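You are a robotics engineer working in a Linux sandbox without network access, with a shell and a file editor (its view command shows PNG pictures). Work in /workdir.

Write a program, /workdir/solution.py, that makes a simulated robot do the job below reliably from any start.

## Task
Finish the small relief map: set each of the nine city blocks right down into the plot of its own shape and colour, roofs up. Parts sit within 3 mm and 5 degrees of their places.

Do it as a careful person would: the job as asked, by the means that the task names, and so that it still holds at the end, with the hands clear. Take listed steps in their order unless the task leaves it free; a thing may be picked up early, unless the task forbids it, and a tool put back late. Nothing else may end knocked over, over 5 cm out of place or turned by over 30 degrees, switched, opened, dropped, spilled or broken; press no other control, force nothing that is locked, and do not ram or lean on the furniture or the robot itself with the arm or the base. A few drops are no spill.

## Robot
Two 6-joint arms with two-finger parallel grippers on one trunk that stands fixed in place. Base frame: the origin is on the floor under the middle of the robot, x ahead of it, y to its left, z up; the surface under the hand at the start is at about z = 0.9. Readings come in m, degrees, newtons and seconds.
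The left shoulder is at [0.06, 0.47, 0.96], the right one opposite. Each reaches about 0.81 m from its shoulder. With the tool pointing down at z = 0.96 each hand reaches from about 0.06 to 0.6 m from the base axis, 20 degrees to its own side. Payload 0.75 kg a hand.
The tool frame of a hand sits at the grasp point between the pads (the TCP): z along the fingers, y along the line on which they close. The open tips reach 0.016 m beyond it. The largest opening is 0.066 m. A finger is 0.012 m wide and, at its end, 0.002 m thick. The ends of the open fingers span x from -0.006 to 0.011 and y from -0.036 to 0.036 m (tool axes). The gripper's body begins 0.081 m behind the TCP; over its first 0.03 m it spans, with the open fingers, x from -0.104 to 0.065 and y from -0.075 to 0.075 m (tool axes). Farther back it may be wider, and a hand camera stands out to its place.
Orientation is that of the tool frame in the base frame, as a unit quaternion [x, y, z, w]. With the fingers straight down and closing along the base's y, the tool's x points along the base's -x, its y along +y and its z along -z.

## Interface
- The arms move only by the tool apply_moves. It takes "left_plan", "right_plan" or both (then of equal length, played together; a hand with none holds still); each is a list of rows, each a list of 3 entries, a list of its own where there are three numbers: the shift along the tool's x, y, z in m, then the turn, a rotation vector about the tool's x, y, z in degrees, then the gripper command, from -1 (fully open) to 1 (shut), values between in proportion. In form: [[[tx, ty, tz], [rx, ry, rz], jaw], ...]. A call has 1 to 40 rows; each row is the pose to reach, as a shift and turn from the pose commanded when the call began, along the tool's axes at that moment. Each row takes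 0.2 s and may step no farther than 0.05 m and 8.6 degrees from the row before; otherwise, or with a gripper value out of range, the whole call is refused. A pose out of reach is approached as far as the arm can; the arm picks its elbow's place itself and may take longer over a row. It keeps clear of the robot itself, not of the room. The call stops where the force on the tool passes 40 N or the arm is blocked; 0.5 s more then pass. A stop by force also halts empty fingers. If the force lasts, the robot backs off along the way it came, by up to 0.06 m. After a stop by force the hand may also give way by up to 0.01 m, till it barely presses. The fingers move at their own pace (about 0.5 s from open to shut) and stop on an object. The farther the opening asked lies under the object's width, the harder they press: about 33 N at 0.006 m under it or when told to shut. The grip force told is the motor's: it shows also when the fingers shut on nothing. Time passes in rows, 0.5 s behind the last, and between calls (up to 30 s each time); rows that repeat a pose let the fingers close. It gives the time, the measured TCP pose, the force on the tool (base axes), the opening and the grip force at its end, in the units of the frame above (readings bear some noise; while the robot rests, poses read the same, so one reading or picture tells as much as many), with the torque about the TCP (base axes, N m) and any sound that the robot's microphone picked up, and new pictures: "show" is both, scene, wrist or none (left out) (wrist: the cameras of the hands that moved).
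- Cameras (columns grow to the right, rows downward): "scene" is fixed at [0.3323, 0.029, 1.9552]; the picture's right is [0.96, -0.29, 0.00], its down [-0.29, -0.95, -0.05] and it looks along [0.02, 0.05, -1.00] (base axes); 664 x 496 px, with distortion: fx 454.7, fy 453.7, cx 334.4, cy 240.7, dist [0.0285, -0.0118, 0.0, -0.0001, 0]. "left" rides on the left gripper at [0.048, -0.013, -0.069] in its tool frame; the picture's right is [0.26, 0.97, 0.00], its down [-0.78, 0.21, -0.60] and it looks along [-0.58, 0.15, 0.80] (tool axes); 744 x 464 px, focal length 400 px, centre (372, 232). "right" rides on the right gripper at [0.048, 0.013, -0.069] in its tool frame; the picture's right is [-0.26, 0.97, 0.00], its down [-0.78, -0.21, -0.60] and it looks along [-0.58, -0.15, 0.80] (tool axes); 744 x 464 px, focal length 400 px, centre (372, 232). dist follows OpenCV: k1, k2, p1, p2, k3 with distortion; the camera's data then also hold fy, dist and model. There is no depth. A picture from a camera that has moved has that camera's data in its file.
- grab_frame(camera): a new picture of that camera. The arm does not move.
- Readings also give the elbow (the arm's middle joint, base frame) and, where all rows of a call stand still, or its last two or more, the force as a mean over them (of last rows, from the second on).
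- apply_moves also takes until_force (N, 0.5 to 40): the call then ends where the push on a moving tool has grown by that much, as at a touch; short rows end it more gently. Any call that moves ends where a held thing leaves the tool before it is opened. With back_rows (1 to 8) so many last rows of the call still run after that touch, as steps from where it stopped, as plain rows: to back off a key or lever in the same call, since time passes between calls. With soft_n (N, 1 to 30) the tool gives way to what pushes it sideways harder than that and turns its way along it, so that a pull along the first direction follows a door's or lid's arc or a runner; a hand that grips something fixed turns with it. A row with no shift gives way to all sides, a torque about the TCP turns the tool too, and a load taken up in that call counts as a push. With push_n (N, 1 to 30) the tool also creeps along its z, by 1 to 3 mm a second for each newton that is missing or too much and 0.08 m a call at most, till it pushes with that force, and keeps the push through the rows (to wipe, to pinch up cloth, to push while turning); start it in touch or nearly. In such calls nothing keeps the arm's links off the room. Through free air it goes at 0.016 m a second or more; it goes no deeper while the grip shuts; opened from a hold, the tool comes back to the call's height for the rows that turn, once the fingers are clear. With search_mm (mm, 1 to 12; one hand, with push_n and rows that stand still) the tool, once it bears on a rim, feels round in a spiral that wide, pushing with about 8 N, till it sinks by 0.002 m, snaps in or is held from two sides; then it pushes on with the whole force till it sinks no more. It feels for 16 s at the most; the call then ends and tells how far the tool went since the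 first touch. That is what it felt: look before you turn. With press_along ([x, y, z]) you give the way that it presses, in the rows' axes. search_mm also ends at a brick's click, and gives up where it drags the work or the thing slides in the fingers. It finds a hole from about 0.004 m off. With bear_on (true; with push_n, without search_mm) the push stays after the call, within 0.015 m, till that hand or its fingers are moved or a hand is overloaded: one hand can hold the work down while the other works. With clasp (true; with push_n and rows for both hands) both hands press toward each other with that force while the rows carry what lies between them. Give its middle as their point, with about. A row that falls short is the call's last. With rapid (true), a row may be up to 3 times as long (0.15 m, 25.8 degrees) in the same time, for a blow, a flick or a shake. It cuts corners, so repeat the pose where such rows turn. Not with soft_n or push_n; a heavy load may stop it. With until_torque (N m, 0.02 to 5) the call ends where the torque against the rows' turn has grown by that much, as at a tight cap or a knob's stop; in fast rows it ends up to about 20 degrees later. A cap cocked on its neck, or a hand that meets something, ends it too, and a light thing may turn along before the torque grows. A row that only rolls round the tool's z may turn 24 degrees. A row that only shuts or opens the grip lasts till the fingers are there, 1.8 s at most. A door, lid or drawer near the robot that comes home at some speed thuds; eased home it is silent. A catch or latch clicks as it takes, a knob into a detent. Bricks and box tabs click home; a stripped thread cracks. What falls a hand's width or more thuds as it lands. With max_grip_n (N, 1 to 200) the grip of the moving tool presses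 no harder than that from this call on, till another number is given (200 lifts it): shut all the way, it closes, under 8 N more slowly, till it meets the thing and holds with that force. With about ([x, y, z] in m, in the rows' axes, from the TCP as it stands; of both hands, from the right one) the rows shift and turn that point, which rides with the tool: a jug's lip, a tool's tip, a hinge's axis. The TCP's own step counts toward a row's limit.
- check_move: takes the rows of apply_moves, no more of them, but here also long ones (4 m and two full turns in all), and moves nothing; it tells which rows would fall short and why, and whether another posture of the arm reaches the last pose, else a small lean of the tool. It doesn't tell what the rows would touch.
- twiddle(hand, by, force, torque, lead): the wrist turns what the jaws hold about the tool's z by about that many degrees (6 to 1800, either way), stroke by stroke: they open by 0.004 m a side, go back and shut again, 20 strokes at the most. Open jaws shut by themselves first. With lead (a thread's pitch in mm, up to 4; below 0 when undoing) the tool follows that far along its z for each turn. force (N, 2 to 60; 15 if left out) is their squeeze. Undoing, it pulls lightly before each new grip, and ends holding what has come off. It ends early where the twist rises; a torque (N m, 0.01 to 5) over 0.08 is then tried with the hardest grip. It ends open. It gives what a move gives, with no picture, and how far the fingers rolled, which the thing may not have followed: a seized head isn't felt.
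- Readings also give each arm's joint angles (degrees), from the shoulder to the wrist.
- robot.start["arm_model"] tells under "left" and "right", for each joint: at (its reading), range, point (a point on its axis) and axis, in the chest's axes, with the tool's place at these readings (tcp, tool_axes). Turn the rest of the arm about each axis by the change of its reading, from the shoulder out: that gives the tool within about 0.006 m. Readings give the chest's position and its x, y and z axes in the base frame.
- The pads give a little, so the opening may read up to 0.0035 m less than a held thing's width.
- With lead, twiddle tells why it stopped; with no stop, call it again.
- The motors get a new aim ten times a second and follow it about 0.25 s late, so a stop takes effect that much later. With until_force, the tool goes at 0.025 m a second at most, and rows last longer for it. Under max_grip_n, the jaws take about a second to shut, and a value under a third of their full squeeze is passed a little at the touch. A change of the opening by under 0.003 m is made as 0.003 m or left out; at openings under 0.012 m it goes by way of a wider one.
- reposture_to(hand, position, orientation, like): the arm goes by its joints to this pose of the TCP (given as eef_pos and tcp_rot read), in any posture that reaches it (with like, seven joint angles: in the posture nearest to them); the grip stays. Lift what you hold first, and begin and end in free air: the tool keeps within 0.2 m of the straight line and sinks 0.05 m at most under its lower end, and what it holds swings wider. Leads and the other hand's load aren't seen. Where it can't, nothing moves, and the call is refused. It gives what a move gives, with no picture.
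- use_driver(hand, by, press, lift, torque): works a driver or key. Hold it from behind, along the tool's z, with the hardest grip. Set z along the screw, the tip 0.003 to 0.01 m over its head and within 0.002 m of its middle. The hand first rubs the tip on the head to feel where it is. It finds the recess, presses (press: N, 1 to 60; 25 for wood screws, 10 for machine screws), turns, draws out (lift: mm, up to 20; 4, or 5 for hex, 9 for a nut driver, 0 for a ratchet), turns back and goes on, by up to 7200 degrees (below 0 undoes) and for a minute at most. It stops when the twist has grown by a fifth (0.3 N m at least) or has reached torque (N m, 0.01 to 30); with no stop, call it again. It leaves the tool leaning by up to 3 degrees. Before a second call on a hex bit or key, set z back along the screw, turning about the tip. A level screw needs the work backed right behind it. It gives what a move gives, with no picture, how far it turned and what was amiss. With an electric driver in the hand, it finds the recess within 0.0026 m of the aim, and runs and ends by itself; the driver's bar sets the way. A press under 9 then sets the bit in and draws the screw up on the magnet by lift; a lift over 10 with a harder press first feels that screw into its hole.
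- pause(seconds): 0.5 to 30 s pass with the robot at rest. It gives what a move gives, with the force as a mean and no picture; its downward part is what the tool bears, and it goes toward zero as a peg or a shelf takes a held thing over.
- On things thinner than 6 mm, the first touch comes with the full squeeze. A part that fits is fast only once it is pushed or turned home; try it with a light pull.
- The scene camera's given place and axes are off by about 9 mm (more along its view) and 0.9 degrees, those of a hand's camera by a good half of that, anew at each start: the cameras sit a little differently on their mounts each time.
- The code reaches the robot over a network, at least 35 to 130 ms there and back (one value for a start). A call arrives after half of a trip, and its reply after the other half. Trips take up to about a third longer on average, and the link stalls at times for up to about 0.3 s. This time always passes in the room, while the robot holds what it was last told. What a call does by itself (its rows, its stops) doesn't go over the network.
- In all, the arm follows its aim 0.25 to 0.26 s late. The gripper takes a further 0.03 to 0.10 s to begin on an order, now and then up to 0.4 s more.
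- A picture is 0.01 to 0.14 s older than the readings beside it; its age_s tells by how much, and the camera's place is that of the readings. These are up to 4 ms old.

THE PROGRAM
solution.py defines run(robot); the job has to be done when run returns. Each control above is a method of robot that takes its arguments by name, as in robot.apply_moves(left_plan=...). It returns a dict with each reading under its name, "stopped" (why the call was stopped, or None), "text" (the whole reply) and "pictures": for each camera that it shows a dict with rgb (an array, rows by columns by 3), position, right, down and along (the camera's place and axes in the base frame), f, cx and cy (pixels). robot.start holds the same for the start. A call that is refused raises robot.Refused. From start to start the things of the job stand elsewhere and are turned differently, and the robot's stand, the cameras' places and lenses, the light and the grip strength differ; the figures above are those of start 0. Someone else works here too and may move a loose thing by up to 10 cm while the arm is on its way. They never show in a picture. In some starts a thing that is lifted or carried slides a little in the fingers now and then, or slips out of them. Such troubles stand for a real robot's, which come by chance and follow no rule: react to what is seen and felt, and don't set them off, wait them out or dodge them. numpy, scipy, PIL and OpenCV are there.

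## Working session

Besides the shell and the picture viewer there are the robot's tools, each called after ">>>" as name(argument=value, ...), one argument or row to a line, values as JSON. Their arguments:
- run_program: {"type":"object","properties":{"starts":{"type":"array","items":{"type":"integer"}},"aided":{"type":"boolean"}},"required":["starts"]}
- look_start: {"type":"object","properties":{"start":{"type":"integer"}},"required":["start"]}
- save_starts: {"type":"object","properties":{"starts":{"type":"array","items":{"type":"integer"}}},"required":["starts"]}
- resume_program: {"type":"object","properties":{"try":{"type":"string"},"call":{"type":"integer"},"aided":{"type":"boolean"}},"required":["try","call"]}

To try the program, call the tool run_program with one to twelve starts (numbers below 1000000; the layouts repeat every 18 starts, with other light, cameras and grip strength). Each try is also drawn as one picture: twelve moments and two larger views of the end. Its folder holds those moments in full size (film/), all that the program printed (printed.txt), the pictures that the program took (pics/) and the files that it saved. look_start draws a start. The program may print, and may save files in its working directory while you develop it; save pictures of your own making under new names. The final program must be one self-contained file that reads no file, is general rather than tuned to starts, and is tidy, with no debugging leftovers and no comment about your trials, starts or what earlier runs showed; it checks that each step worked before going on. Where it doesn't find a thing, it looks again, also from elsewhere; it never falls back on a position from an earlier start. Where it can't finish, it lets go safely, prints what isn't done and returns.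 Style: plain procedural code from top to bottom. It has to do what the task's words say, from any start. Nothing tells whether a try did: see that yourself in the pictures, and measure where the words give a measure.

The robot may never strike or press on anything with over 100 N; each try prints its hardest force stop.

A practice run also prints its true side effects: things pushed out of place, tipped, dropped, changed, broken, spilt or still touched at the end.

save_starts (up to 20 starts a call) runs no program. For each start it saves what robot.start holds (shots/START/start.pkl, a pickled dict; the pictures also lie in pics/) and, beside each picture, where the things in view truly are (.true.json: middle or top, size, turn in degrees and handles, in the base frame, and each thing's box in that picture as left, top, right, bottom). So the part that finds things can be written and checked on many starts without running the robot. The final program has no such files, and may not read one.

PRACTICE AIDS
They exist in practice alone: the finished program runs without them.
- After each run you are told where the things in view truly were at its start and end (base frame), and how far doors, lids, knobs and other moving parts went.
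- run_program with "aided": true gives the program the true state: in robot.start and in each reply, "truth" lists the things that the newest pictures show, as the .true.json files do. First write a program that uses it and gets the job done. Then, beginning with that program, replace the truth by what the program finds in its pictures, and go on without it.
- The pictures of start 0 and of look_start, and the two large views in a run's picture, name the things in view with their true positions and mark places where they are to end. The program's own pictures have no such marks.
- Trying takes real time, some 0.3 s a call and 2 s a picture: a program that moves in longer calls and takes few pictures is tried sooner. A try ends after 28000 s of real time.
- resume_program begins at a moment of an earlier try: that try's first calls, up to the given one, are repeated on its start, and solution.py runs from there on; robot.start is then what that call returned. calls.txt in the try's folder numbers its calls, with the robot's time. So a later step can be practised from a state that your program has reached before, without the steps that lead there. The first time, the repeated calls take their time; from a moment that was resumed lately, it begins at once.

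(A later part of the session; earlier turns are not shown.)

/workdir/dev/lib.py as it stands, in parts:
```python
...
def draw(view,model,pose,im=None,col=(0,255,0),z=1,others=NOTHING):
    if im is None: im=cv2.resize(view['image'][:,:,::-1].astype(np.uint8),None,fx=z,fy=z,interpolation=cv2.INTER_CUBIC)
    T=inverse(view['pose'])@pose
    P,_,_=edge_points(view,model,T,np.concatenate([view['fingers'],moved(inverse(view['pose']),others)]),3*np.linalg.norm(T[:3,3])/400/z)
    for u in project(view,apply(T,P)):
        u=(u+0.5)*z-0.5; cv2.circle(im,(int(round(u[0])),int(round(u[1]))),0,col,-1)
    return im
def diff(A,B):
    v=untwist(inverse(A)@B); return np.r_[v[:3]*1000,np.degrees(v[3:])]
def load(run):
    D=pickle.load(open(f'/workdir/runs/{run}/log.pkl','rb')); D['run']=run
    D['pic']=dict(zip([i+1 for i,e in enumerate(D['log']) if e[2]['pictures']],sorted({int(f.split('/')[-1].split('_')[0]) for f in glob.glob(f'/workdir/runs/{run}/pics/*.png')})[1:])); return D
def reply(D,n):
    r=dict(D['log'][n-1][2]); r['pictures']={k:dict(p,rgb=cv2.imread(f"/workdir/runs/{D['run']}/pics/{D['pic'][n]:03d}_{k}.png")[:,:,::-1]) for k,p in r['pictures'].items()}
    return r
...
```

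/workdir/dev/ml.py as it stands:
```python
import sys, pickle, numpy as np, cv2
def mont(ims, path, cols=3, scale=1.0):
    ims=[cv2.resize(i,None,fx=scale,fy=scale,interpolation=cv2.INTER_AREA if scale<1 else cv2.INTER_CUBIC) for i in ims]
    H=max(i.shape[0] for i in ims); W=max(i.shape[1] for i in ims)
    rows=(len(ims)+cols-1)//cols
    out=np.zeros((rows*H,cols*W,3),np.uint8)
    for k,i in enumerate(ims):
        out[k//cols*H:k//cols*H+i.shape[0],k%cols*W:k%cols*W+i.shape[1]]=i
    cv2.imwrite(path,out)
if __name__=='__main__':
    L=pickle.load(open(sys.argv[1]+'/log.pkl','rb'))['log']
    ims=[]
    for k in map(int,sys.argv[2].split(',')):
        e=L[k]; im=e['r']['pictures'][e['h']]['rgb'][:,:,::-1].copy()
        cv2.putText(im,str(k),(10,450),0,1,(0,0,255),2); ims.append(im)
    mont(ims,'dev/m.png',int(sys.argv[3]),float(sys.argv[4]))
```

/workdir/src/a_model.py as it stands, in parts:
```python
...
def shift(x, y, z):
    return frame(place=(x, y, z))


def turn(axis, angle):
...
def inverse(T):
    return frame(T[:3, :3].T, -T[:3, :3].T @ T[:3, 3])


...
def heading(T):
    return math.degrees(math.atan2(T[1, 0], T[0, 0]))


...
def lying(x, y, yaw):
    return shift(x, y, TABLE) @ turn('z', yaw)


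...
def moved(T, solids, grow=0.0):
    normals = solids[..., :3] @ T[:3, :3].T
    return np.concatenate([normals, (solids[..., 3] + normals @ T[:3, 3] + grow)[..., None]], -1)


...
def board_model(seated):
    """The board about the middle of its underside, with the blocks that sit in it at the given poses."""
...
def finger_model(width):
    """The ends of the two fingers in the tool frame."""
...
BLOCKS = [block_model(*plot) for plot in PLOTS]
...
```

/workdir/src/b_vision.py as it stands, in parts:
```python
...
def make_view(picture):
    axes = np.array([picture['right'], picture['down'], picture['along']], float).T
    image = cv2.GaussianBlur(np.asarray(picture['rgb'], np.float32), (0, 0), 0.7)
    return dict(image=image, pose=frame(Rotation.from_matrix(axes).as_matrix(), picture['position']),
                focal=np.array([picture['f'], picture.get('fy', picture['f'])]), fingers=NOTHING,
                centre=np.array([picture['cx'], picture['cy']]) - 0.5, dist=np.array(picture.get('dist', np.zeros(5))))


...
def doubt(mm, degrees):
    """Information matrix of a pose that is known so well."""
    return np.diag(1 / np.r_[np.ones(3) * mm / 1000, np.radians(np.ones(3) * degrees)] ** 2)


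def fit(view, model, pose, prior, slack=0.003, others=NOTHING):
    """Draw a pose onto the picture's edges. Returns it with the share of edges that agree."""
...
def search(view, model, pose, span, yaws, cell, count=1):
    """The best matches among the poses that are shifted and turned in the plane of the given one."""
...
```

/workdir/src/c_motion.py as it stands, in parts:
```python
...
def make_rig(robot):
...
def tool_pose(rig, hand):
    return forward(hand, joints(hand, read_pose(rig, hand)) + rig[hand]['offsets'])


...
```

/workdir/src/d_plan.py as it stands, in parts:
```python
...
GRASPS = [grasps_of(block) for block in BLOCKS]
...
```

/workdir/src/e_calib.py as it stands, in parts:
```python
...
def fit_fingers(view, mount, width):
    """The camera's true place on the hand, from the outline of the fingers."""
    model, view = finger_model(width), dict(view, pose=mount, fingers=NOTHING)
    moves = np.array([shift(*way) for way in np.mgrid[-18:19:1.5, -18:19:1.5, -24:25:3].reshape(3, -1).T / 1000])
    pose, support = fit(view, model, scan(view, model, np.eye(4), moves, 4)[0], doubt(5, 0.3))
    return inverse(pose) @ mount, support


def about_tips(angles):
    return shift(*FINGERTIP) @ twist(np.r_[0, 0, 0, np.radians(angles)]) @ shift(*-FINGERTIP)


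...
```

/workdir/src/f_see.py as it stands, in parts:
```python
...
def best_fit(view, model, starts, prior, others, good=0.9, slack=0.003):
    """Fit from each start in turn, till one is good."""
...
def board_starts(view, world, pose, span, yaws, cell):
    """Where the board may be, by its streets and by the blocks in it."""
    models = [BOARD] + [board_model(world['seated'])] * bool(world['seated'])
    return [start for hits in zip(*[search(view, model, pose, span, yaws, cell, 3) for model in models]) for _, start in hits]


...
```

```bash
cd /workdir && cat src/e_calib.py src/f_see.py
```

```text
# ---------------------------------------------------------------- calibration

def fit_fingers(view, mount, width):
    """The camera's true place on the hand, from the outline of the fingers."""
    model, view = finger_model(width), dict(view, pose=mount, fingers=NOTHING)
    moves = np.array([shift(*way) for way in np.mgrid[-18:19:1.5, -18:19:1.5, -24:25:3].reshape(3, -1).T / 1000])
    pose, support = fit(view, model, scan(view, model, np.eye(4), moves, 4)[0], doubt(5, 0.3))
    return inverse(pose) @ mount, support


def about_tips(angles):
    return shift(*FINGERTIP) @ twist(np.r_[0, 0, 0, np.radians(angles)]) @ shift(*-FINGERTIP)


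def solve_offsets(sightings, board):
    """From (hand, joints read, board seen from the tool): for each arm six joint offsets and three
    angles of its camera; the board's pose; and the worst miss that remains, in standard deviations."""
    def place(x):
        return board @ shift(*x[18:21] / 1000) @ turn('z', x[21])

    def misses(x):
        out = [x / ([2.5] * 6 + [0.5] * 3 + [2.5] * 6 + [0.5] * 3 + [15, 15, 1.5, 1])]
        for hand, q, seen in sightings:
            own = x[9 * HANDS.index(hand):][:9]
            found = forward(hand, q + own[:6]) @ about_tips(own[6:]) @ seen
            out.append(untwist(inverse(place(x)) @ found) / np.repeat([0.0008, 0.004], 3))
        return np.concatenate(out)

    x = np.zeros(22)
    for _ in range(4):
        miss = misses(x)
        jacobian = np.array([(misses(x + 0.001 * step) - miss) / 0.001 for step in np.eye(22)]).T
        x -= np.linalg.lstsq(jacobian, miss, rcond=None)[0]
    return dict(zip(HANDS, (x[:9], x[9:18]))), place(x), np.abs(misses(x)[22:]).max()


def calibrate(rig, world):
    """Each hand looks at the board from several sides. Returns whether the views agree."""
    sightings = []
    for hand in HANDS:
        arm, used, mounts, seen = rig[hand], [], [], []
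        middle = world['board'][:3, 3] + 0.04 * unit(SHOULDERS[hand] - world['board'][:3, 3])
        for distance in (0.3, 0.2, 0.26, 0.2, 0.24):
            def merit(entry):
                q = joints(hand, entry[1])
                return entry[0] - min([np.linalg.norm((q - other) * [1, 1, 1, 1, 1, 0.5]) for other in used], default=0) / 20
            choices = standpoints(rig, world, hand, middle, distance)
            if not choices:
                continue
            pose = min(choices, key=merit)[1]
            used.append(joints(hand, pose))
            travel(rig, world, hand, pose)
            view = look(rig, hand)
            mounts.append(fit_fingers(view, arm['mount'], gap_of(rig, hand)))
            hits = [hit for z in np.arange(-0.032, 0.033, 0.008)
                    for hit in search(view, BOARD, raised(world['board'], z), 0.08, range(-12, 13, 2), 0.002, 2)]
            starts = [pose for _, pose in sorted(hits, key=first_of, reverse=True)[:8]]
            board, support = best_fit(view, BOARD, starts, doubt(20, 6), NOTHING, 0.88, 0.01)
            note('    view %.2f fingers %.2f' % (support, mounts[-1][1]), dd(world['board'], board))
            if support > 0.75:
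                seen.append((joints(hand, read_pose(rig, hand)), inverse(view['pose']) @ board))
        park(rig, world, hand)
        mount, support = max(mounts, key=lambda entry: entry[1], default=(None, 0))
        if support < 0.6 or len(seen) < 2:
            return False
        arm['mount'] = mount
        sightings += [(hand, q, mount @ board) for q, board in seen]
    found, board, worst = solve_offsets(sightings, world['board'])
    note('calibration', found, worst, len(sightings))
    if worst > 5:
        return False
    for hand in HANDS:
        rig[hand].update(offsets=found[hand][:6], mount=about_tips(found[hand][6:]) @ rig[hand]['mount'])
    world['board'] = board
    return True


# ---------------------------------------------------------------- finding things

SURE = 0.74
SLIDES = np.array([shift(x, 0, z) @ about_tips([0, pitch, 0]) for x in np.arange(-0.02, 0.021, 0.002)
                   for z in np.arange(-0.01, 0.011, 0.002) for pitch in range(-24, 25, 4)])
SWIVELS = np.array([shift(x, y, z) @ about_tips([roll, 0, yaw]) for x in (-0.004, 0, 0.004) for y in (-0.004, -0.002, 0, 0.002, 0.004)
                    for z in (-0.004, 0, 0.004) for roll in range(-20, 21, 5) for yaw in range(-18, 19, 3)])


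def first_of(entry):
    return entry[0]


def best_fit(view, model, starts, prior, others, good=0.9, slack=0.003):
    """Fit from each start in turn, till one is good."""
    best = (None, -1.0)
    for start in starts:
        best = max(best, fit(view, model, start, prior, slack, others), key=lambda entry: entry[1])
        if best[1] > good:
            break
    return best


def see_held(view, world, index, tool, held):
    """The pose of the block in the fingers, even if it has slid, or None."""
    block, streets, pose = BLOCKS[index], moved(world['board'], BOARD['solids'], -0.0007), tool @ held
    for moves in (SLIDES, SWIVELS, SLIDES):
        starts = scan(view, block, pose, tool @ moves @ inverse(tool), 5)
        found, support = best_fit(view, block, [pose, *starts[:6]], doubt(3, 5), streets, 0.88)
        note('    held %.2f' % support, dd(tool @ held, found))
        if support > SURE:
            return found
        pose = found
    return None


def board_starts(view, world, pose, span, yaws, cell):
    """Where the board may be, by its streets and by the blocks in it."""
    models = [BOARD] + [board_model(world['seated'])] * bool(world['seated'])
    return [start for hits in zip(*[search(view, model, pose, span, yaws, cell, 3) for model in models]) for _, start in hits]


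def see_board(view, world, others=NOTHING):
    """The board as this picture shows it, or None. The world keeps it lying flat."""
    others = np.concatenate([others] + [moved(pose, BLOCKS[index]['solids']) for index, pose in world['loose'].items()])
    for span, yaws, cell in ((0.02, np.arange(-6, 6.1, 1.5), 0.0015), (0.13, range(-44, 45, 2), 0.002)):
        starts = [world['board']] + board_starts(view, world, world['board'], span, yaws, cell)
        board, support = best_fit(view, board_model(world['seated']), starts, doubt([4, 4, 0.8], [0.3, 0.3, 2]), others, 0.96)
        note('    board %.2f' % support, dd(world['board'], board))
        if support > 0.7:
            world['board'] = shift(*board[:2, 3], world['board'][2, 3]) @ turn('z', heading(board))
            return board
    return None


def see_block(view, world, index, pose, span=0.012):
    """The pose of a block that lies about there, or None."""
    starts = [start for _, start in search(view, BLOCKS[index], pose, span, range(-15, 16, 3), 0.001, 2)]
    others = np.concatenate([solids_of(world, index), moved(world['board'], BOARD['solids'], -0.001)])
    flat = lean(pose) < 3 and pose[2, 3] < TABLE + 0.005
    found, support = best_fit(view, BLOCKS[index], starts + [pose], doubt([3, 3, 2], [1, 1, 4]) if flat else doubt(4, 5), others)
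    note('    block %d %.2f' % (index, support), dd(pose, found))
    return found if support > SURE else None


def underside(seat, index, pose):
    """The corners of a block's underside about its seat."""
    return apply(inverse(seat) @ pose, ring(BLOCKS[index]['quad'], 0)[:, 0])


def forget(world, index):
    world['seated'].pop(index, None)
    world['loose'].pop(index, None)


def book(world, board, index, pose):
    """Enter a block as set or as loose; guesses that had another block there are dropped."""
    forget(world, index)
    for other, guess in list(world['loose'].items()):
        if np.linalg.norm((guess - pose)[:3, 3] * [1, 1, 2]) < 0.026:
            forget(world, other)
    corners = underside(board @ BLOCKS[index]['seat'], index, pose)
    if np.abs(corners[:, :2] - BLOCKS[index]['quad']).max() < 0.003 and corners[:, 2].max() < 0.0033:
        world['seated'][index] = BLOCKS[index]['seat'] @ shift(*np.clip((corners[:, :2] - BLOCKS[index]['quad']).mean(0), -PLAY, PLAY), 0)
    else:
        world['loose'][index] = pose


def missing(world):
    return [index for index in range(len(BLOCKS)) if index not in world['seated'] and index not in world['loose']]


def scene_view(rig, world):
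    """A scene picture with both hands out of the way, and the board's place in it, or None."""
    for hand in HANDS:
        park(rig, world, hand)
    view = make_view(rig['robot'].grab_frame(camera='scene')['pictures']['scene'])
    view['pose'] = world['scene_error'] @ view['pose']
    starts = board_starts(view, world, lying(0.48, 0, 0), (0.3, 0.5), range(0, 360, 3), 0.003)
    board, support = best_fit(view, board_model(world['seated']), starts, doubt([5, 5, 3], [0.3, 0.3, 3]), NOTHING, 0.75, 0.005)
    note('scene board %.2f' % support, dd(world['board'], board))
    return view, lying(*board[:2, 3], heading(board)) if support > 0.6 else None


def scene_guesses(view, world, index):
    """(score, pose) of the places in the scene picture that look like this block and are not taken by another."""
    block, guesses = BLOCKS[index], []
    taken = [pose[:2, 3] for model, pose in things(world, index)[1:]]
    for _, pose in search(view, block, lying(0.5, 0, 0), (0.3, 0.62), range(0, 360, 8), 0.003, 10):
        if all(np.linalg.norm(pose[:2, 3] - place) > 0.025 for place in taken):
            score, pose = search(view, block, pose, 0.008, range(-8, 9, 4), 0.002)[0]
            pose, support = fit(view, block, pose, doubt([3, 3, 1], [0.3, 0.3, 5]))
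            on_board = (np.abs((inverse(world['board']) @ pose)[:2, 3]) < BOARD['quad'][2]).all()
            guesses.append((score + 0.5 * support - 0.35 * on_board, lying(*pose[:2, 3], heading(pose))))
    return sorted(guesses, key=first_of, reverse=True)


def survey(world, view):
    """Give each missing block the place in the scene picture that suits it best."""
    guesses = [(score, index, pose) for index in missing(world) for score, pose in scene_guesses(view, world, index)]
    for score, index, pose in sorted(guesses, key=first_of, reverse=True):
        taken = [other[:2, 3] for other in world['loose'].values()] + [place for owner, place in world['empty'] if owner == index]
        if score > 0.6 and index in missing(world) and all(np.linalg.norm(pose[:2, 3] - place) > 0.025 for place in taken):
            world['loose'][index] = pose
            note('  scene block %d %.2f' % (index, score), pose[:2, 3], heading(pose))


def hunt(view, world, index, point, heights):
    """The pose of a block anywhere about the point, flat or leaning, or None."""
    block, others = BLOCKS[index], np.concatenate([solids_of(world, index), moved(world['board'], BOARD['solids'], -0.001)])
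    hits = [hit for z in heights for hit in search(view, block, shift(*point[:2], TABLE + z), 0.11, range(0, 360, 6), 0.002, 2)]
    starts = [pose for score, pose in sorted(hits, key=first_of, reverse=True)[:6] if score > 0.35]
    pose, support = best_fit(view, block, starts, doubt(5, 6), others, 0.88, 0.004)
    for start in starts[:3] if len(heights) > 1 and support < 0.88 else []:
        leaning = [start @ turn('z', yaw) @ turn('x', angle) @ turn('z', -yaw) for angle in (12, 24) for yaw in range(0, 360, 45)]
        pose, support = max((pose, support), best_fit(view, block, leaning, doubt(8, 10), others, 0.88, 0.006), key=lambda entry: entry[1])
    note('    hunt %d %.2f' % (index, support), None if pose is None else (pose[:3, 3].round(3), round(lean(pose))))
    return pose if support > SURE + 0.04 else None


def look_at(rig, world, point, turn_number=0):
    """A picture of the place by the hand that gets there best; later turns look from other sides. None if no hand can."""
    map_known(world)
    choices = sorted([(cost, hand, pose) for hand in HANDS for cost, pose in standpoints(rig, world, hand, point, 0.21)], key=first_of)
    if not choices:
        return None
    _, hand, pose = choices[5 * turn_number % len(choices)]
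    park(rig, world, HANDS[1 - HANDS.index(hand)])
    rig[hand]['opening'] = OPEN
    travel(rig, world, hand, pose)
    return look(rig, hand)


def look_for(rig, world, index, point):
    """Look for a block about the point, and note the other loose blocks in sight. Returns whether it was found."""
    forget(world, index)
    for turn_number in range(2):
        view = look_at(rig, world, np.r_[point[:2], TABLE + 0.02], turn_number)
        if view is None:
            break
        board = see_board(view, world) if np.linalg.norm(point[:2] - world['board'][:2, 3]) < 0.14 else None
        for other in [other for other in range(len(BLOCKS)) if other not in world['seated']]:
            pose = hunt(view, world, other, point, (0, 0.01, 0.019, 0.028, 0.037) if other == index else (0,))
            if pose is not None:
                book(world, world['board'] if board is None else board, other, pose)
        if index not in missing(world):
            return True
    world['empty'].append((index, point[:2]))
    return False


def check_board(rig, world):
    """Look at every block that was set. Returns whether all of them still sit in their plots."""
    unseen = set(world['seated'])
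    for turn_number in range(4):
        seats = [(world['board'] @ BLOCKS[index]['seat'])[:3, 3] for index in unseen]
        view = look_at(rig, world, np.mean(seats, 0), turn_number) if unseen else None
        board = None if view is None else see_board(view, world)
        for index in [] if board is None else sorted(unseen):
            seat = board @ BLOCKS[index]['seat']
            if in_picture(view, project(view, apply(inverse(view['pose']) @ seat, BLOCKS[index]['patch']))).all():
                pose = see_block(view, world, index, seat, 0.005)
                if pose is not None:
                    book(world, board, index, pose)
                    unseen.remove(index)
    for index in unseen:
        look_for(rig, world, index, (world['board'] @ BLOCKS[index]['seat'])[:3, 3])
    return len(world['seated']) == len(BLOCKS)
```

```bash
cd /workdir && cat src/g_work.py src/z_dev.py dev/lib.py dev/t2.py dev/build.py
```

```text
# ---------------------------------------------------------------- handling a block
# 'load' tells which block a hand holds, its pose in the tool frame and, over the
# board, where its seat was last seen.

DEPTH = STREET - FLOOR


def holding(rig, load):
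    return gap_of(rig, load['hand']) > 0.02


def load_pose(rig, load):
    return tool_pose(rig, load['hand']) @ load['held']


def bring(rig, load, pose, marks, across, upright, tries):
    """Creep till the marked corners of the held block are that near to where this pose has them."""
    corners = apply(load['held'], ring(BLOCKS[load['index']]['quad'], 0)[marks, 0])
    return settle(rig, load['hand'], pose @ inverse(load['held']), corners, across, upright, tries)


def watch(rig, world, load, with_board=True):
    """Look at the held block and at the board. Returns whether they were found."""
    hand, index = load['hand'], load['index']
    view, tool = look(rig, hand), tool_pose(rig, hand)
    pose = see_held(view, world, index, tool, load['held']) if holding(rig, load) else None
    if pose is None:
        return False
    load['held'] = inverse(tool) @ pose
    if with_board:
        board = see_board(view, world, moved(pose, BLOCKS[index]['solids']))
        if board is None:
            return False
        load['seat'] = board @ BLOCKS[index]['seat']
        note('   rel', dd(load['seat'], pose), 'F', rig['reply'][hand + '_ft_force'])
    return True


def withdraw(rig, hand):
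    start = tool_pose(rig, hand)
    go(rig, hand, [start @ shift(0, 0, -0.02), above(start)], 0.02)


def pick_up(rig, world, hand, index, grasp):
    """Take a block and lift it. Returns the load, or None with the world brought up to date."""
    park(rig, world, HANDS[1 - HANDS.index(hand)])
    rig[hand]['opening'], guess = OPEN, world['loose'][index]
    travel(rig, world, hand, above(guess @ grasp['pose']))
    pose = see_block(look(rig, hand), world, index, guess)
    note('   lead', dd(tool_pose(rig, hand), aim_of(rig, hand)))
    if pose is None:
        look_for(rig, world, index, guess[:3, 3])
        return None
    world['loose'][index], goal = pose, pose @ grasp['pose']
    if work_cost(rig, world, hand, goal) == math.inf:
        return None
    room = finger_room(np.concatenate([solids_of(world, index), moved(world['board'], BOARD['solids'])]), goal, grasp['width'])
    rig[hand]['opening'] = min(grasp['width'] + max(room, 0.005), OPEN)
    near, tips = goal @ shift(0, 0, -0.026), FINGERTIP + [[0, -0.025, 0], [0, 0.025, 0]]
    go(rig, hand, [near], 0.02)
    settle(rig, hand, near, tips, max(room / 6, 0.001), 0.004)
    nudge(rig, hand, [goal @ shift(0, 0, -0.002)], 0.01)
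    settle(rig, hand, goal, tips, 0.0015, 0.0008, 8)
    note('   at grasp', dd(goal, tool_pose(rig, hand)), room)
    load = dict(hand=hand, index=index, held=inverse(tool_pose(rig, hand)) @ pose)
    if np.linalg.norm((goal - tool_pose(rig, hand))[:3, 3]) < 0.005:
        set_opening(rig, hand, 0)
        note('   width %.1f %.1f' % (1000 * gap_of(rig, hand), 1000 * grasp['width']))
        if abs(gap_of(rig, hand) - grasp['width']) < 0.01:
            forget(world, index)
            go(rig, hand, [raised(goal, 0.028), above(goal)], 0.015)
            return load
    set_opening(rig, hand, rig[hand]['opening'] or grasp['width'] + 0.008)
    withdraw(rig, hand)
    look_for(rig, world, index, pose[:3, 3])
    return None


def tilted(block, corner, gap, height, part=1.0):
    """A block's pose about its seat, leaning toward a corner that is this high and this far from both its walls."""
    quad = block['quad']
    tip, axis = quad[corner], unit(quad[(corner + 1) % 4] - quad[corner - 1])
    angle = part * math.asin(0.006 / abs(np.linalg.det([axis, tip - quad[corner - 1]])))
    return shift(*inset(quad, gap)[corner], height) @ twist(np.r_[0, 0, 0, angle * axis, 0]) @ shift(*-tip, 0)


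def corner_cost(rig, world, load, corner):
    """Best is a pointed corner whose push neither turns the board nor takes it farther from where it stood."""
    block = BLOCKS[load['index']]
    quad, seat = block['quad'], world['board'] @ block['seat']
    sides = unit(quad[[corner - 1, (corner + 1) % 4]] - quad[corner])
    push = -unit(sides.sum(0))
    lever = abs(np.linalg.det([push, quad[corner] + block['seat'][:2, 3]]))
    astray = (world['board'] - world['origin'])[:2, 3] @ seat[:2, :2] @ push
    poses = [seat @ tilted(block, corner, 0.0025, DEPTH, part) @ inverse(load['held']) for part in (0, 1)]
    return (math.degrees(math.acos(sides[0] @ sides[1])) / 18 + lever / 0.06 + astray / 0.02 + 1.5 * load['tried'].count(corner)
            + max(work_cost(rig, world, load['hand'], pose) for pose in poses))


def insert(rig, world, load, corner):
    """Dip a corner into the plot, slide it home, and let the rest down. Returns whether the block is within its walls."""
    hand, index = load['hand'], load['index']
    block, marks = BLOCKS[index], [corner, corner, corner - 1, (corner + 1) % 4]
    walls = block['solids'][0, [(corner - 1) % 4, corner]]

    def at(gap, height, part=1.0):
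        return load['seat'] @ tilted(block, corner, gap, height, part)

    def corners():
        return underside(load['seat'], index, load_pose(rig, load))[marks]

    go(rig, hand, [raised(at(0.0025, DEPTH), height) @ inverse(load['held']) for height in (0.022, 0.012)], 0.015)
    for _ in range(3):
        nudge(rig, hand, [at(0.0025, DEPTH + 0.006) @ inverse(load['held'])], 0.01)
        bring(rig, load, at(0.0025, DEPTH + 0.003), marks, 0.0012, 0.002, 6)
        if not watch(rig, world, load):
            return False
        miss = corners() - underside(load['seat'], index, at(0.0025, DEPTH + 0.003))[marks]
        note('   above', miss[1:].ravel() * 1000)
        if np.abs(miss[:, :2]).max() < 0.003 and np.ptp(miss[:, 2]) < 0.002:
            break
    else:
        return False
    bring(rig, load, at(0.0025, DEPTH + 0.002), marks, 0.0012, 0.002, 4)
    bring(rig, load, at(0.0025, DEPTH - 0.003), marks, 0.002, 0.001, 6)
    for _ in range(3):
        bring(rig, load, at(-0.001, DEPTH - 0.003, 0.85), marks, 0.0009, 0.0012, 5)
        if not watch(rig, world, load):
            return False
        gaps = walls[:, 3] - walls[:, :3] @ corners()[0]
        note('   snug', gaps * 1000, corners()[1:, 2] * 1000)
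        if gaps.min() < -0.0015 or (corners()[0, 2] > DEPTH - 0.0007 and gaps.min() < -0.0006):
            return False
        if gaps.max() < 0.0003 and corners()[0, 2] < DEPTH - 0.001:
            break
    for _ in range(2):
        bring(rig, load, at(-0.001, 0.0002, 0.7), marks, 0.001, 0.0008, 4)
        if not watch(rig, world, load):
            return False
        gaps = walls[:, 3] - walls[:, :3] @ corners()[0]
        note('   deep', gaps * 1000, corners()[1:, 2] * 1000, 'yaw %.2f' % heading(inverse(load['seat']) @ load_pose(rig, load)))
        if corners()[:, 2].max() < DEPTH - 0.0007:
            break
    return corners()[0, 2] < DEPTH - 0.0025 and np.abs(gaps).max() < 0.0012


def set_into_plot(rig, world, load):
    """Carry the load to its plot and set it in. Returns whether it was let go there."""
    hand, index = load['hand'], load['index']
    load['tried'] = []
    for _ in range(4):
        map_known(world, but=index)
        goal = world['board'] @ BLOCKS[index]['seat'] @ inverse(load['held'])
        if not holding(rig, load) or work_cost(rig, world, hand, goal) == math.inf:
            return False
        if load['tried']:
            go(rig, hand, [raised(tool_pose(rig, hand), 0.02), above(goal)], 0.015)
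        else:
            travel(rig, world, hand, above(goal), level=True)
        if not watch(rig, world, load):
            return False
        cost, corner = min((corner_cost(rig, world, load, corner), corner) for corner in range(4))
        note('  corner', corner, '%.1f' % cost)
        if cost == math.inf:
            return False
        load['tried'].append(corner)
        if insert(rig, world, load, corner):
            set_opening(rig, hand, gap_of(rig, hand) + 0.006)
            withdraw(rig, hand)
            view = look(rig, hand)
            pose = see_block(view, world, index, load['seat'], 0.008)
            board = None if pose is None else see_board(view, world, moved(pose, BLOCKS[index]['solids']))
            if board is None:
                look_for(rig, world, index, load['seat'][:3, 3])
            else:
                note('   released', dd(board @ BLOCKS[index]['seat'], pose))
                book(world, board, index, pose)
            return True
    return False


def put_down(rig, world, load, fallback):
    """Put the load down on the table, where it can best be taken for its plot. Returns whether it was let go there."""
    hand, index = load['hand'], load['index']
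    map_known(world, but=index)
    _, _, pose = best_stop(rig, world, index, [(0, hand, dict(pose=inverse(load['held'])))], places_of(rig, world, index))
    pose = fallback if pose is None else pose
    note('  put down', pose[:3, 3], heading(pose))
    travel(rig, world, hand, above(pose @ inverse(load['held'])), level=True)
    watch(rig, world, load, with_board=False)
    if not holding(rig, load):
        return False
    go(rig, hand, [raised(pose, height) @ inverse(load['held']) for height in (0.028, 0.012)], 0.015)
    bring(rig, load, raised(pose, 0.0005), [0, 1, 2, 3], 0.004, 0.001, 5)
    note('   down', dd(pose, load_pose(rig, load)))
    world['loose'][index] = pose @ shift(*(inverse(pose) @ load_pose(rig, load))[:2, 3], 0)
    set_opening(rig, hand, gap_of(rig, hand) + 0.012)
    withdraw(rig, hand)
    return True


def carry(rig, world, index, hand, grasp, to_plot):
    """One carry of a block, to its plot or to a stop on the way."""
    origin = world['loose'][index]
    load = pick_up(rig, world, hand, index, grasp)
    if load is None:
        world['failed'].append((index, hand, id(grasp)))
        return
    seen = watch(rig, world, load, with_board=False)
    if seen and to_plot and set_into_plot(rig, world, load):
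        return
    if to_plot:
        world['failed'].append((index, hand, id(grasp)))
    if holding(rig, load) and put_down(rig, world, load, origin):
        return
    note('  LOST', index, tool_pose(rig, hand)[:3, 3])
    look_for(rig, world, index, load_pose(rig, load)[:3, 3])


# ---------------------------------------------------------------- the job

def prepare(rig, world):
    """Find the board, calibrate the arms on it and tie the scene camera to them. Returns whether that worked."""
    for _ in range(3):
        view, board = scene_view(rig, world)
        if board is None:
            continue
        world['board'] = board
        map_clutter(world, view)
        map_known(world)
        if calibrate(rig, world):
            world['origin'] = world['board']
            view, board = scene_view(rig, world)
            if board is not None and np.linalg.norm((board - world['board'])[:3, 3]) < 0.06:
                world['scene_error'] = world['board'] @ inverse(board)
                view['pose'] = world['scene_error'] @ view['pose']
                survey(world, view)
                map_clutter(world, view)
                return True
    return False


def resurvey(rig, world):
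    view, board = scene_view(rig, world)
    if board is not None and np.linalg.norm((board - world['board'])[:3, 3]) > 0.012:
        world['board'] = board
    survey(world, view)
    map_clutter(world, view)


def set_blocks(rig, world):
    """Carry blocks, the easiest first, till all are seen to sit in their plots or nothing more can be done."""
    idle = 0
    for _ in range(60):
        if len(world['seated']) == len(BLOCKS) and check_board(rig, world):
            return
        if missing(world) or idle:
            resurvey(rig, world)
        plans = [(*plan_block(rig, world, index), index) for index in world['loose']]
        cost, hand, grasp, to_plot, index = min(plans, key=first_of, default=(math.inf,) * 5)
        if cost < math.inf:
            idle = 0
            note('=== block', index, hand, to_plot, '%.1f' % cost, grasp['pose'][2, :2], 'seated', sorted(world['seated']))
            map_known(world, but=index)
            carry(rig, world, index, hand, grasp, to_plot)
        elif idle < 3:
            idle += 1
            for index, pose in list(world['loose'].items()):
                look_for(rig, world, index, pose[:3, 3])
        else:
            return


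def run(robot):
    rig = make_rig(robot)
    bare = np.zeros(MAP_POINTS.shape[:2], np.float32)
    world = dict(board=lying(0.48, 0, 0), scene_error=np.eye(4), loose={}, seated={}, failed=[], empty=[], known=bare, clutter=bare)
    if prepare(rig, world):
        set_blocks(rig, world)
    else:
        print('The board was not found.')
    for hand in HANDS:
        park(rig, world, hand)
    left = ['%s block %d' % (block['colour'], index + 1) for index, block in enumerate(BLOCKS) if index not in world['seated']]
    print('Not set: %s.' % ', '.join(left) if left else 'All nine blocks sit in their plots.')


import pickle
np.set_printoptions(precision=2, suppress=True, linewidth=200)
LOG = []
def note(*a):
    print('[%d]' % len(LOG), *a, file=open('notes.txt', 'a'))
def dd(A, B):
    v = untwist(inverse(A) @ B); return np.r_[v[:3] * 1000, np.degrees(v[3:])]
class Recorder:
    def __init__(self, robot):
        self.robot, self.start, self.Refused = robot, robot.start, robot.Refused
    def __getattr__(self, name):
        def call(**kw):
            r = getattr(self.robot, name)(**kw)
            LOG.append((name, kw, {**r, 'pictures': {k: {a: b for a, b in p.items() if a != 'rgb'} for k, p in r.get('pictures', {}).items()}}))
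            if r.get('stopped') or 'out of reach' in r['text']:
                note('   !!', r['stopped'], [l for l in r['text'].split('\n') if not l.startswith(('left', 'right', 'chest', 'time_s', 'truth'))][:3])
            return r
        return call
_look = look
VIEWS = {}
def look(rig, hand):
    view = _look(rig, hand)
    VIEWS[len(LOG)] = dict(hand=hand, pose=view['pose'], fingers=view['fingers'], tool=tool_pose(rig, hand), offsets=rig[hand]['offsets'],
                           world={k: (v.copy() if hasattr(v, 'copy') else v) for k, v in WORLD[0].items() if k in ('board', 'loose', 'seated')})
    return view
WORLD = []
_prepare = prepare
def prepare(rig, world):
    WORLD.append(world)
    return _prepare(rig, world)
main = run
def run(robot):
    try:
        main(Recorder(robot))
    finally:
        pickle.dump(dict(start=robot.start, log=LOG, views=VIEWS), open('log.pkl', 'wb'))
import sys,pickle,json,glob,time
sys.path.insert(0,'/workdir/dev')
for _f in sorted(glob.glob('/workdir/src/[a-y]_*.py')): exec(compile(open(_f).read(),_f,'exec'))
from ml import mont
def note(*a): pass
def dd(A,B): return diff(A,B)
np.set_printoptions(precision=2,suppress=True,linewidth=190)
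SZ={('g',70):0,('p',82):1,('o',70):2,('p',59):3,('o',84):4,('g',71):5,('o',58):6,('g',82):7,('p',73):8}
def truth_poses(things):
    out={}
    for t in things:
        if 'board' in t['name']: out['board']=lying(*t['centre'][:2],t['yaw'])
        if 'block' in t['name'] and 'size' in t and (t['name'][0],round(t['size'][0]*1000)) in SZ:
            b=SZ[t['name'][0],round(t['size'][0]*1000)]; q=BLOCKS[b]['quad']
            out[b]=lying(*t['centre'][:2],t['yaw'])@shift(*(-(q.max(0)+q.min(0))/2),0)
    return out
def draw(view,model,pose,im=None,col=(0,255,0),z=1,others=NOTHING):
    if im is None: im=cv2.resize(view['image'][:,:,::-1].astype(np.uint8),None,fx=z,fy=z,interpolation=cv2.INTER_CUBIC)
    T=inverse(view['pose'])@pose
    P,_,_=edge_points(view,model,T,np.concatenate([view['fingers'],moved(inverse(view['pose']),others)]),3*np.linalg.norm(T[:3,3])/400/z)
    for u in project(view,apply(T,P)):
        u=(u+0.5)*z-0.5; cv2.circle(im,(int(round(u[0])),int(round(u[1]))),0,col,-1)
    return im
def diff(A,B):
    v=untwist(inverse(A)@B); return np.r_[v[:3]*1000,np.degrees(v[3:])]
def load(run):
    D=pickle.load(open(f'/workdir/runs/{run}/log.pkl','rb')); D['run']=run
    D['pic']=dict(zip([i+1 for i,e in enumerate(D['log']) if e[2]['pictures']],sorted({int(f.split('/')[-1].split('_')[0]) for f in glob.glob(f'/workdir/runs/{run}/pics/*.png')})[1:])); return D
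def reply(D,n):
    r=dict(D['log'][n-1][2]); r['pictures']={k:dict(p,rgb=cv2.imread(f"/workdir/runs/{D['run']}/pics/{D['pic'][n]:03d}_{k}.png")[:,:,::-1]) for k,p in r['pictures'].items()}
    return r
def show(D,ns,cols=3,scale=0.7,path='/workdir/dev/m.png'):
    ims=[]
    for n in ns:
        for k,p in reply(D,n)['pictures'].items():
            im=p['rgb'][:,:,::-1].copy(); cv2.putText(im,str(n),(10,450),0,1,(0,0,255),2); ims.append(im)
    mont(ims,path,cols,scale)

def view_of(D,n):
    V=D['views'][n]; v=make_view(reply(D,n)['pictures'][V['hand']]); v.update(pose=V['pose'],fingers=V['fingers']); return v,V,dict(V['world'])
exec(open('/workdir/dev/lib.py').read())
D=load('008_start7'); ims=[]
class R: pass
rb=R(); rb.start=D['start']; rig=make_rig(rb)
for n in (5,8,10,12,14):
    h='left'; rig['reply']=r=reply(D,n); v=make_view(r['pictures'][h]); v['pose']=tool_pose(rig,h)@rig[h]['mount']; v['fingers']=moved(inverse(rig[h]['mount']),finger_model(0.066)['solids'],0.001)
    W=lying(0.48-0.1295,-0.1299,-86.07); t0=time.time(); M,sf=fit_fingers(v,rig[h]['mount'],0.066)
    hits=[hit for z in np.arange(-0.032, 0.033, 0.008) for hit in search(v, BOARD, raised(W, z), 0.08, range(-12, 13, 2), 0.002, 2)]
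    hits=sorted(hits,key=first_of,reverse=True)[:8]; B,s=best_fit(v,BOARD,[p for _,p in hits],doubt(20,6),NOTHING,0.88,0.01)
    print(n,'fing %.2f'%sf,np.array([a for a,_ in hits]),'%.2f'%s,diff(W,B),'%.1f'%(time.time()-t0))
def note(*a): print(*a)
h='right'; rig['reply']=r=reply(D,30); M=max((fit_fingers(make_view(reply(D,n)['pictures'][h]),rig[h]['mount'],0.066) for n in (30,33,36,39)),key=lambda e:e[1])[0]
rig[h].update(offsets=np.array([ 1.03,  0.45, -0.4 , -4.1 ,  0.3 , -3.83]),mount=about_tips([-0.31,  0.11, -0.15])@M)
for n in (574,598,644,667,688,716,759,799):
    world=dict(board=lying(0.350,-0.139,-91),loose={},seated={i:BLOCKS[i]['seat'] for i in range(9) if i!=5})
    rig['reply']=r=reply(D,n); v=make_view(r['pictures'][h]); tool=tool_pose(rig,h); v['pose']=tool@rig[h]['mount']; v['fingers']=moved(inverse(rig[h]['mount']),finger_model(r[h+'_width'])['solids'],0.001)
    P,s=max((fit(v,BLOCKS[5],tool@inverse(g['pose']),doubt(3,5)) for g in GRASPS[5] if not g['rough']),key=lambda e:e[1]); t0=time.time()
    B=see_board(v,world,moved(P,BLOCKS[5]['solids'])); print(n,'%.2f %.1fs'%(s,time.time()-t0),None if B is None else diff(B@BLOCKS[5]['seat'],P))
    O=moved(P,BLOCKS[5]['solids']); m=board_model(world['seated'])
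    print('      wrong:',np.array([fit(v,m,B@shift(x,y,0),doubt([4,4,.8],[.3,.3,2]),others=O)[1] for x,y in ((.008,0),(-.008,0),(0,.008),(0,-.008),(.014,.004),(.004,-.014))]))
import sys,glob
parts=sorted(glob.glob('/workdir/src/[a-y]_*.py'))+['/workdir/src/z_%s.py'%n for n in sys.argv[1:]]
s=''.join(open(p).read() for p in parts)
open('/workdir/solution.py','w').write(s); compile(s,'solution.py','exec'); print(s.count('\n'),'lines')
```

```bash
cd /workdir && cat > dev/t2.py <<'EOF'
exec(open('/workdir/dev/lib.py').read())
D=load('008_start7'); ims=[]
class R: pass
rb=R(); rb.start=D['start']; rig=make_rig(rb)
def note(*a): print(*a)
h='right'; rig['reply']=r=reply(D,30); M=max((fit_fingers(make_view(reply(D,n)['pictures'][h]),rig[h]['mount'],0.066) for n in (30,33,36,39)),key=lambda e:e[1])[0]
rig[h].update(offsets=np.array([ 1.03,  0.45, -0.4 , -4.1 ,  0.3 , -3.83]),mount=about_tips([-0.31,  0.11, -0.15])@M)
for n in (574,598,644,667,688,716,759,799):
    world=dict(board=lying(0.350,-0.139,-91),loose={},seated={i:BLOCKS[i]['seat'] for i in range(9) if i!=5})
    rig['reply']=r=reply(D,n); v=make_view(r['pictures'][h]); tool=tool_pose(rig,h); v['pose']=tool@rig[h]['mount']; v['fingers']=moved(inverse(rig[h]['mount']),finger_model(r[h+'_width'])['solids'],0.001)
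    P,s=max((fit(v,BLOCKS[5],tool@inverse(g['pose']),doubt(3,5)) for g in GRASPS[5] if not g['rough']),key=lambda e:e[1]); t0=time.time()
    O=moved(P,BLOCKS[5]['solids']); m=board_model(world['seated'])
    # start from the block's own place
    G=P@inverse(BLOCKS[5]['seat']); G=lying(*G[:2,3],heading(G))
    B,sb=best_fit(v,m,[G]+board_starts(v,world,G,0.02,np.arange(-6,6.1,1.5),0.0015),doubt([4,4,3],[1,1,2]),O,0.96)
    print(n,'%.2f board %.2f'%(s,sb),B[:3,3]*1000,heading(B),diff(B@BLOCKS[5]['seat'],P), diff(lying(*B[:2,3],heading(B)),B))
    ims.append(draw(v,m,B,others=O))
mont(ims,'/workdir/dev/m.png',2,1.0)
EOF
python dev/t2.py
```

```text
574 0.90 board 0.75 [ 360.11 -143.47  900.15] -88.45683254349164 [ 4.71  3.28 14.83  7.38 -3.87 -0.12] [ 0.    0.    0.15 -0.29  0.03  0.  ]
598 0.89 board 0.72 [ 361.09 -143.83  900.12] -88.23443468837583 [-0.06  0.27  1.2  -0.06  1.34 -0.43] [ 0.    0.    0.12 -0.24  0.08  0.  ]
644 0.90 board 0.68 [ 359.63 -144.61  900.63] -88.41379375053332 [-1.05 -0.53  7.8   5.87 -4.78 -0.02] [ 0.    0.    0.63  0.02 -0.04  0.  ]
667 0.87 board 0.71 [ 355.08 -141.89  900.17] -89.41139597051459 [-0.74  0.24  5.64  0.21  0.07  1.09] [ 0.    0.    0.17  0.05  0.22 -0.  ]
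688 0.88 board 0.74 [ 354.24 -142.11  900.1 ] -89.45648721958842 [  0.56   1.35  12.36 -12.38   7.91   0.25] [ 0.    0.    0.1  -0.35  0.35  0.  ]
716 0.86 board 0.69 [ 350.15 -146.83  900.04] -91.61125582977687 [-0.67  0.68  5.56 -0.09  0.31  1.02] [ 0.    0.    0.04  0.02 -0.28  0.  ]
759 0.85 board 0.67 [ 350.63 -141.21  900.04] -91.45930891016276 [ 0.3  -0.42  0.98  0.15  0.31  0.01] [ 0.    0.    0.04 -0.22 -0.14 -0.  ]
799 0.81 board 0.74 [ 349.21 -141.99  900.83] -91.69781498288589 [-0.64 -0.32  6.39  6.05 -4.73 -0.28] [ 0.    0.    0.83  0.18  0.04 -0.  ]
```

View /workdir/dev/m.png

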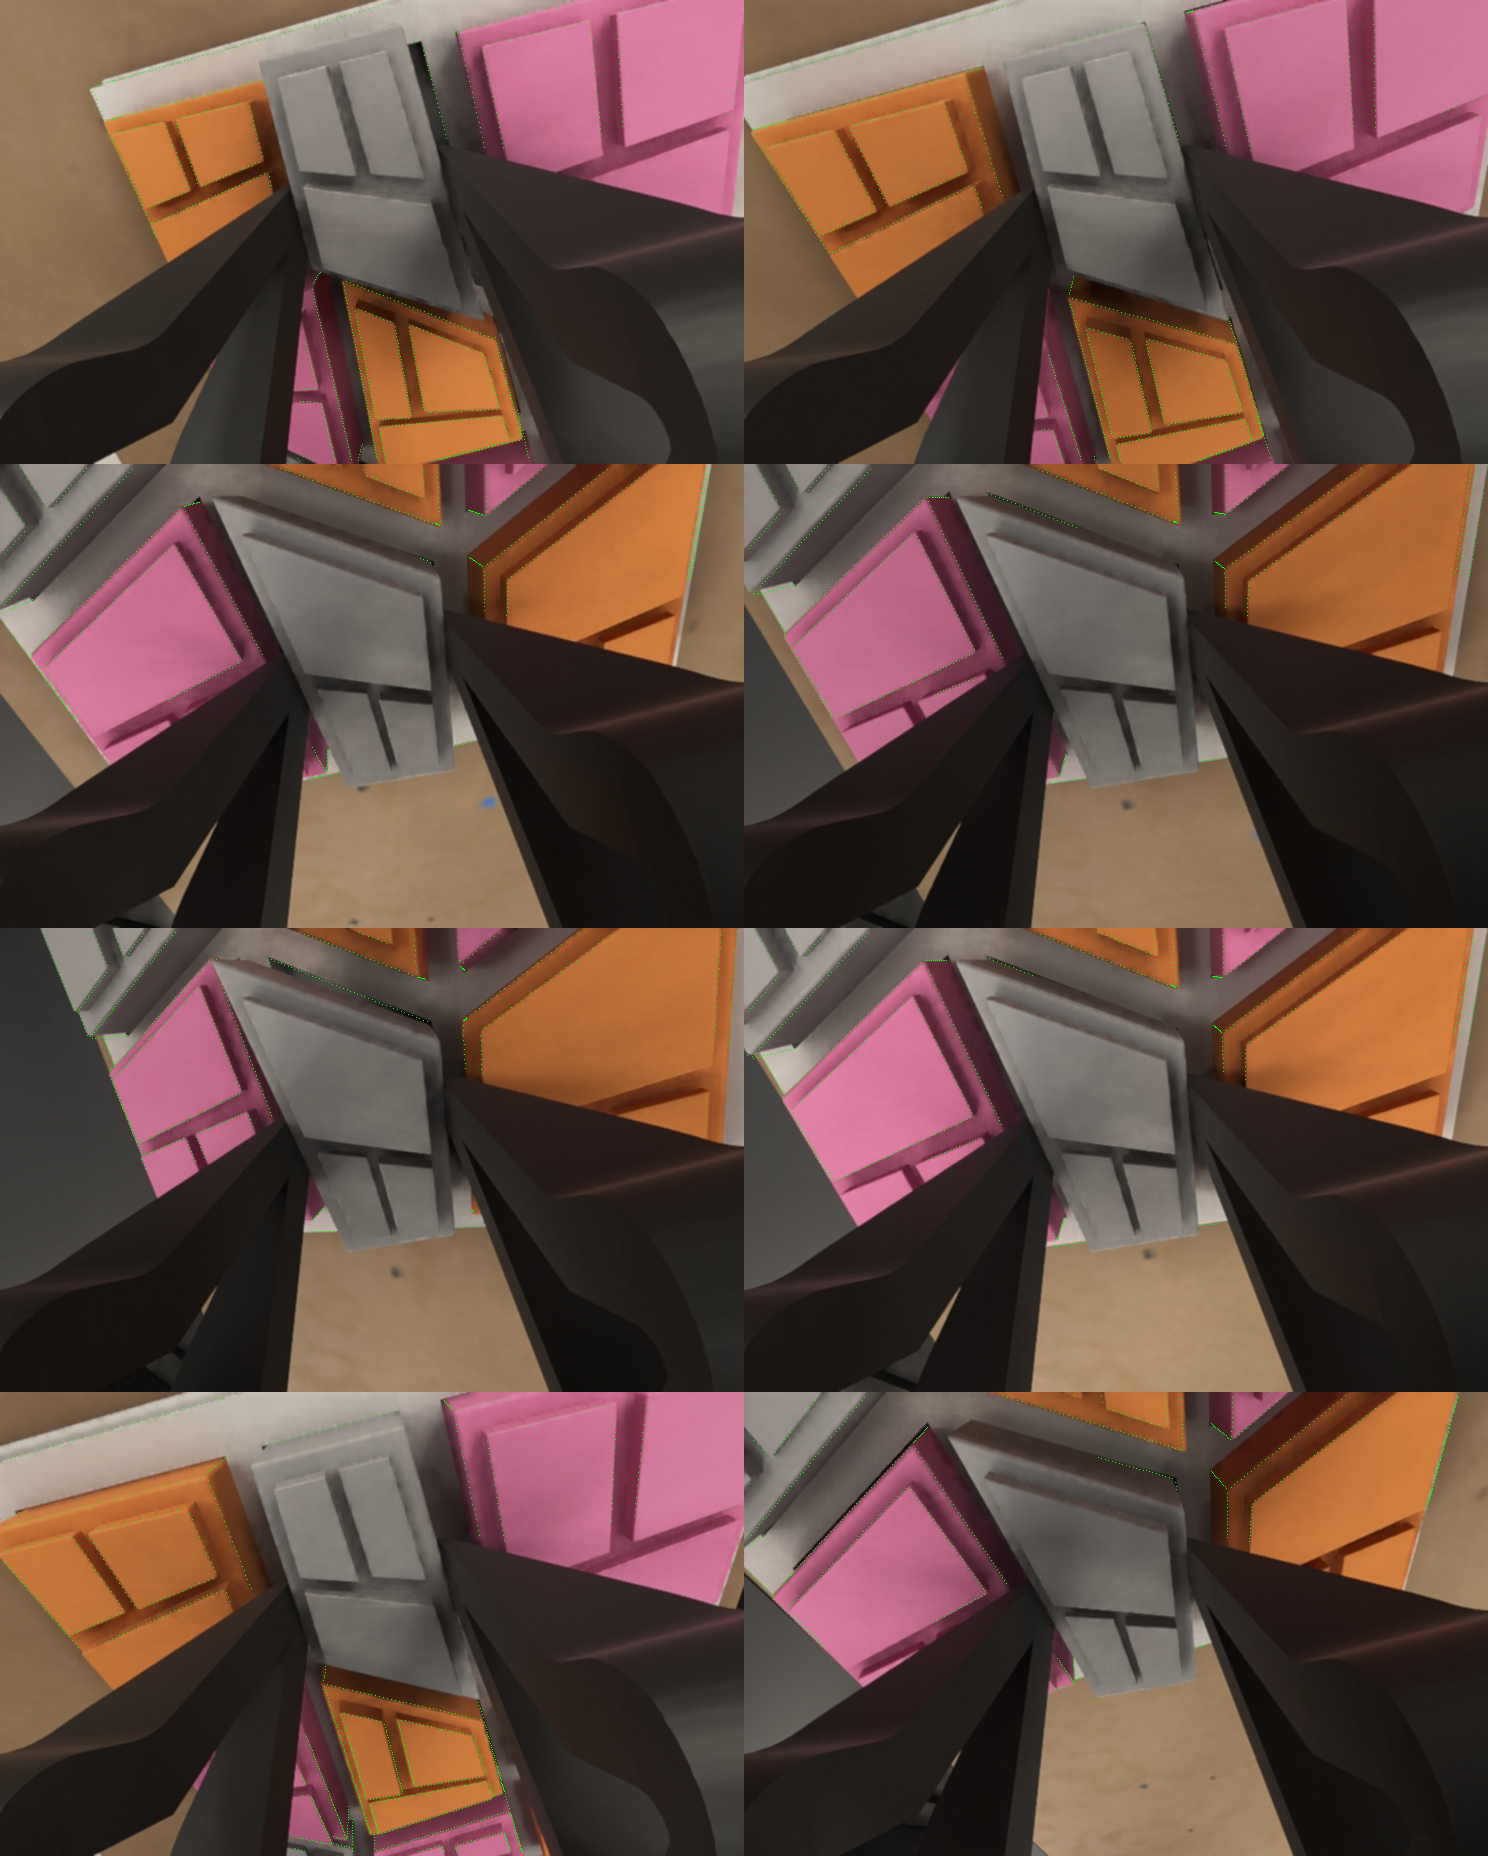

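```bash
cd /workdir && cat > dev/t2.py <<'EOF'
exec(open('/workdir/dev/lib.py').read())
D=load('008_start7'); ims=[]
class R: pass
rb=R(); rb.start=D['start']; rig=make_rig(rb)
def note(*a): print(*a)
h='right'; rig['reply']=r=reply(D,30); M=max((fit_fingers(make_view(reply(D,n)['pictures'][h]),rig[h]['mount'],0.066) for n in (30,33,36,39)),key=lambda e:e[1])[0]
rig[h].update(offsets=np.array([ 1.03,  0.45, -0.4 , -4.1 ,  0.3 , -3.83]),mount=about_tips([-0.31,  0.11, -0.15])@M)
rng=np.random.default_rng(0)
for n in (574,598,644,667,688,716,759,799):
    world=dict(board=lying(0.350,-0.139,-91),loose={},seated={i:BLOCKS[i]['seat'] for i in range(9) if i!=5})
    rig['reply']=r=reply(D,n); v=make_view(r['pictures'][h]); tool=tool_pose(rig,h); v['pose']=tool@rig[h]['mount']; v['fingers']=moved(inverse(rig[h]['mount']),finger_model(r[h+'_width'])['solids'],0.001)
    P,s=max((fit(v,BLOCKS[5],tool@inverse(g['pose']),doubt(3,5)) for g in GRASPS[5] if not g['rough']),key=lambda e:e[1]); t0=time.time()
    O=moved(P,BLOCKS[5]['solids']); m=board_model(world['seated'])
    G=P@inverse(BLOCKS[5]['seat']); G=lying(*G[:2,3],heading(G))
    B,sb=best_fit(v,m,[G]+board_starts(v,world,G,0.02,np.arange(-6,6.1,1.5),0.0015),doubt([4,4,3],[1,1,2]),O,0.96)
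    B=lying(*B[:2,3],heading(B))
    for k in range(2):
        W=B@shift(*rng.uniform(-.014,.014,2),0)@turn('z',rng.uniform(-4,4))
        t0=time.time(); hits=search(v,m,W,0.02,np.arange(-6,6.1,1.5),0.0015,3); t1=time.time()-t0
        print(n,'%.1fs'%t1,[('%.2f'%a,diff(B@BLOCKS[5]['seat'],p@BLOCKS[5]['seat'])[[0,1,5]].round(1).tolist()) for a,p in hits], '%.2f'%fit(v,m,hits[0][1],doubt([4,4,.8],[.3,.3,2]),others=O)[1])
EOF
python dev/t2.py
```

```text
574 0.2s [('0.30', [-0.2, 0.6, -0.7]), ('0.10', [22.3, 0.8, 0.8]), ('0.07', [14.6, 1.6, -9.7])] 0.74
574 0.2s [('0.27', [2.0, -0.5, 0.3]), ('0.09', [0.9, 20.6, 1.8]), ('0.09', [0.3, 27.8, -1.2])] 0.75
598 0.2s [('0.27', [0.0, -0.7, 0.3]), ('0.05', [1.3, 28.0, 1.8]), ('0.03', [11.8, 28.1, 1.8])] 0.72
598 0.2s [('0.22', [-2.1, -1.6, 0.5]), ('0.08', [12.8, -0.9, -10.0]), ('0.08', [26.3, -3.6, 0.5])] 0.32
644 0.2s [('0.27', [-1.0, 2.0, 0.3]), ('-0.01', [29.6, -18.8, 6.3])] 0.69
644 0.2s [('0.24', [1.5, -1.4, 0.3]), ('0.15', [-28.7, 0.9, -4.2]), ('0.03', [-29.0, 23.2, -5.7])] 0.69
667 0.2s [('0.29', [0.5, -0.2, 0.7]), ('0.11', [-25.3, -1.4, 2.2])] 0.71
667 0.2s [('0.25', [1.6, -1.3, -0.3]), ('0.15', [-30.1, 0.7, -3.3]), ('0.12', [-18.1, -5.3, 7.2])] 0.70
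688 0.2s [('0.26', [-0.1, 0.4, -0.5]), ('0.04', [-18.0, 21.3, 8.5])] 0.74
688 0.2s [('0.23', [-1.4, -1.5, -0.3]), ('0.05', [29.9, 0.3, -3.3]), ('0.03', [32.1, 33.2, 7.2])] 0.74
716 0.2s [('0.30', [-0.6, 0.3, 0.1])] 0.69
716 0.2s [('0.30', [-1.3, -0.6, -0.0]), ('0.03', [-11.3, 22.3, 1.5])] 0.69
759 0.2s [('0.26', [0.3, -2.2, -1.0])] 0.66
759 0.2s [('0.29', [0.5, 0.5, 0.1])] 0.66
799 0.2s [('0.29', [-0.3, 0.7, 0.6])] 0.73
799 0.2s [('0.26', [-1.2, 0.6, -0.5]), ('0.15', [16.7, 0.7, -2.0]), ('0.08', [30.2, 0.9, -2.0])] 0.73
```

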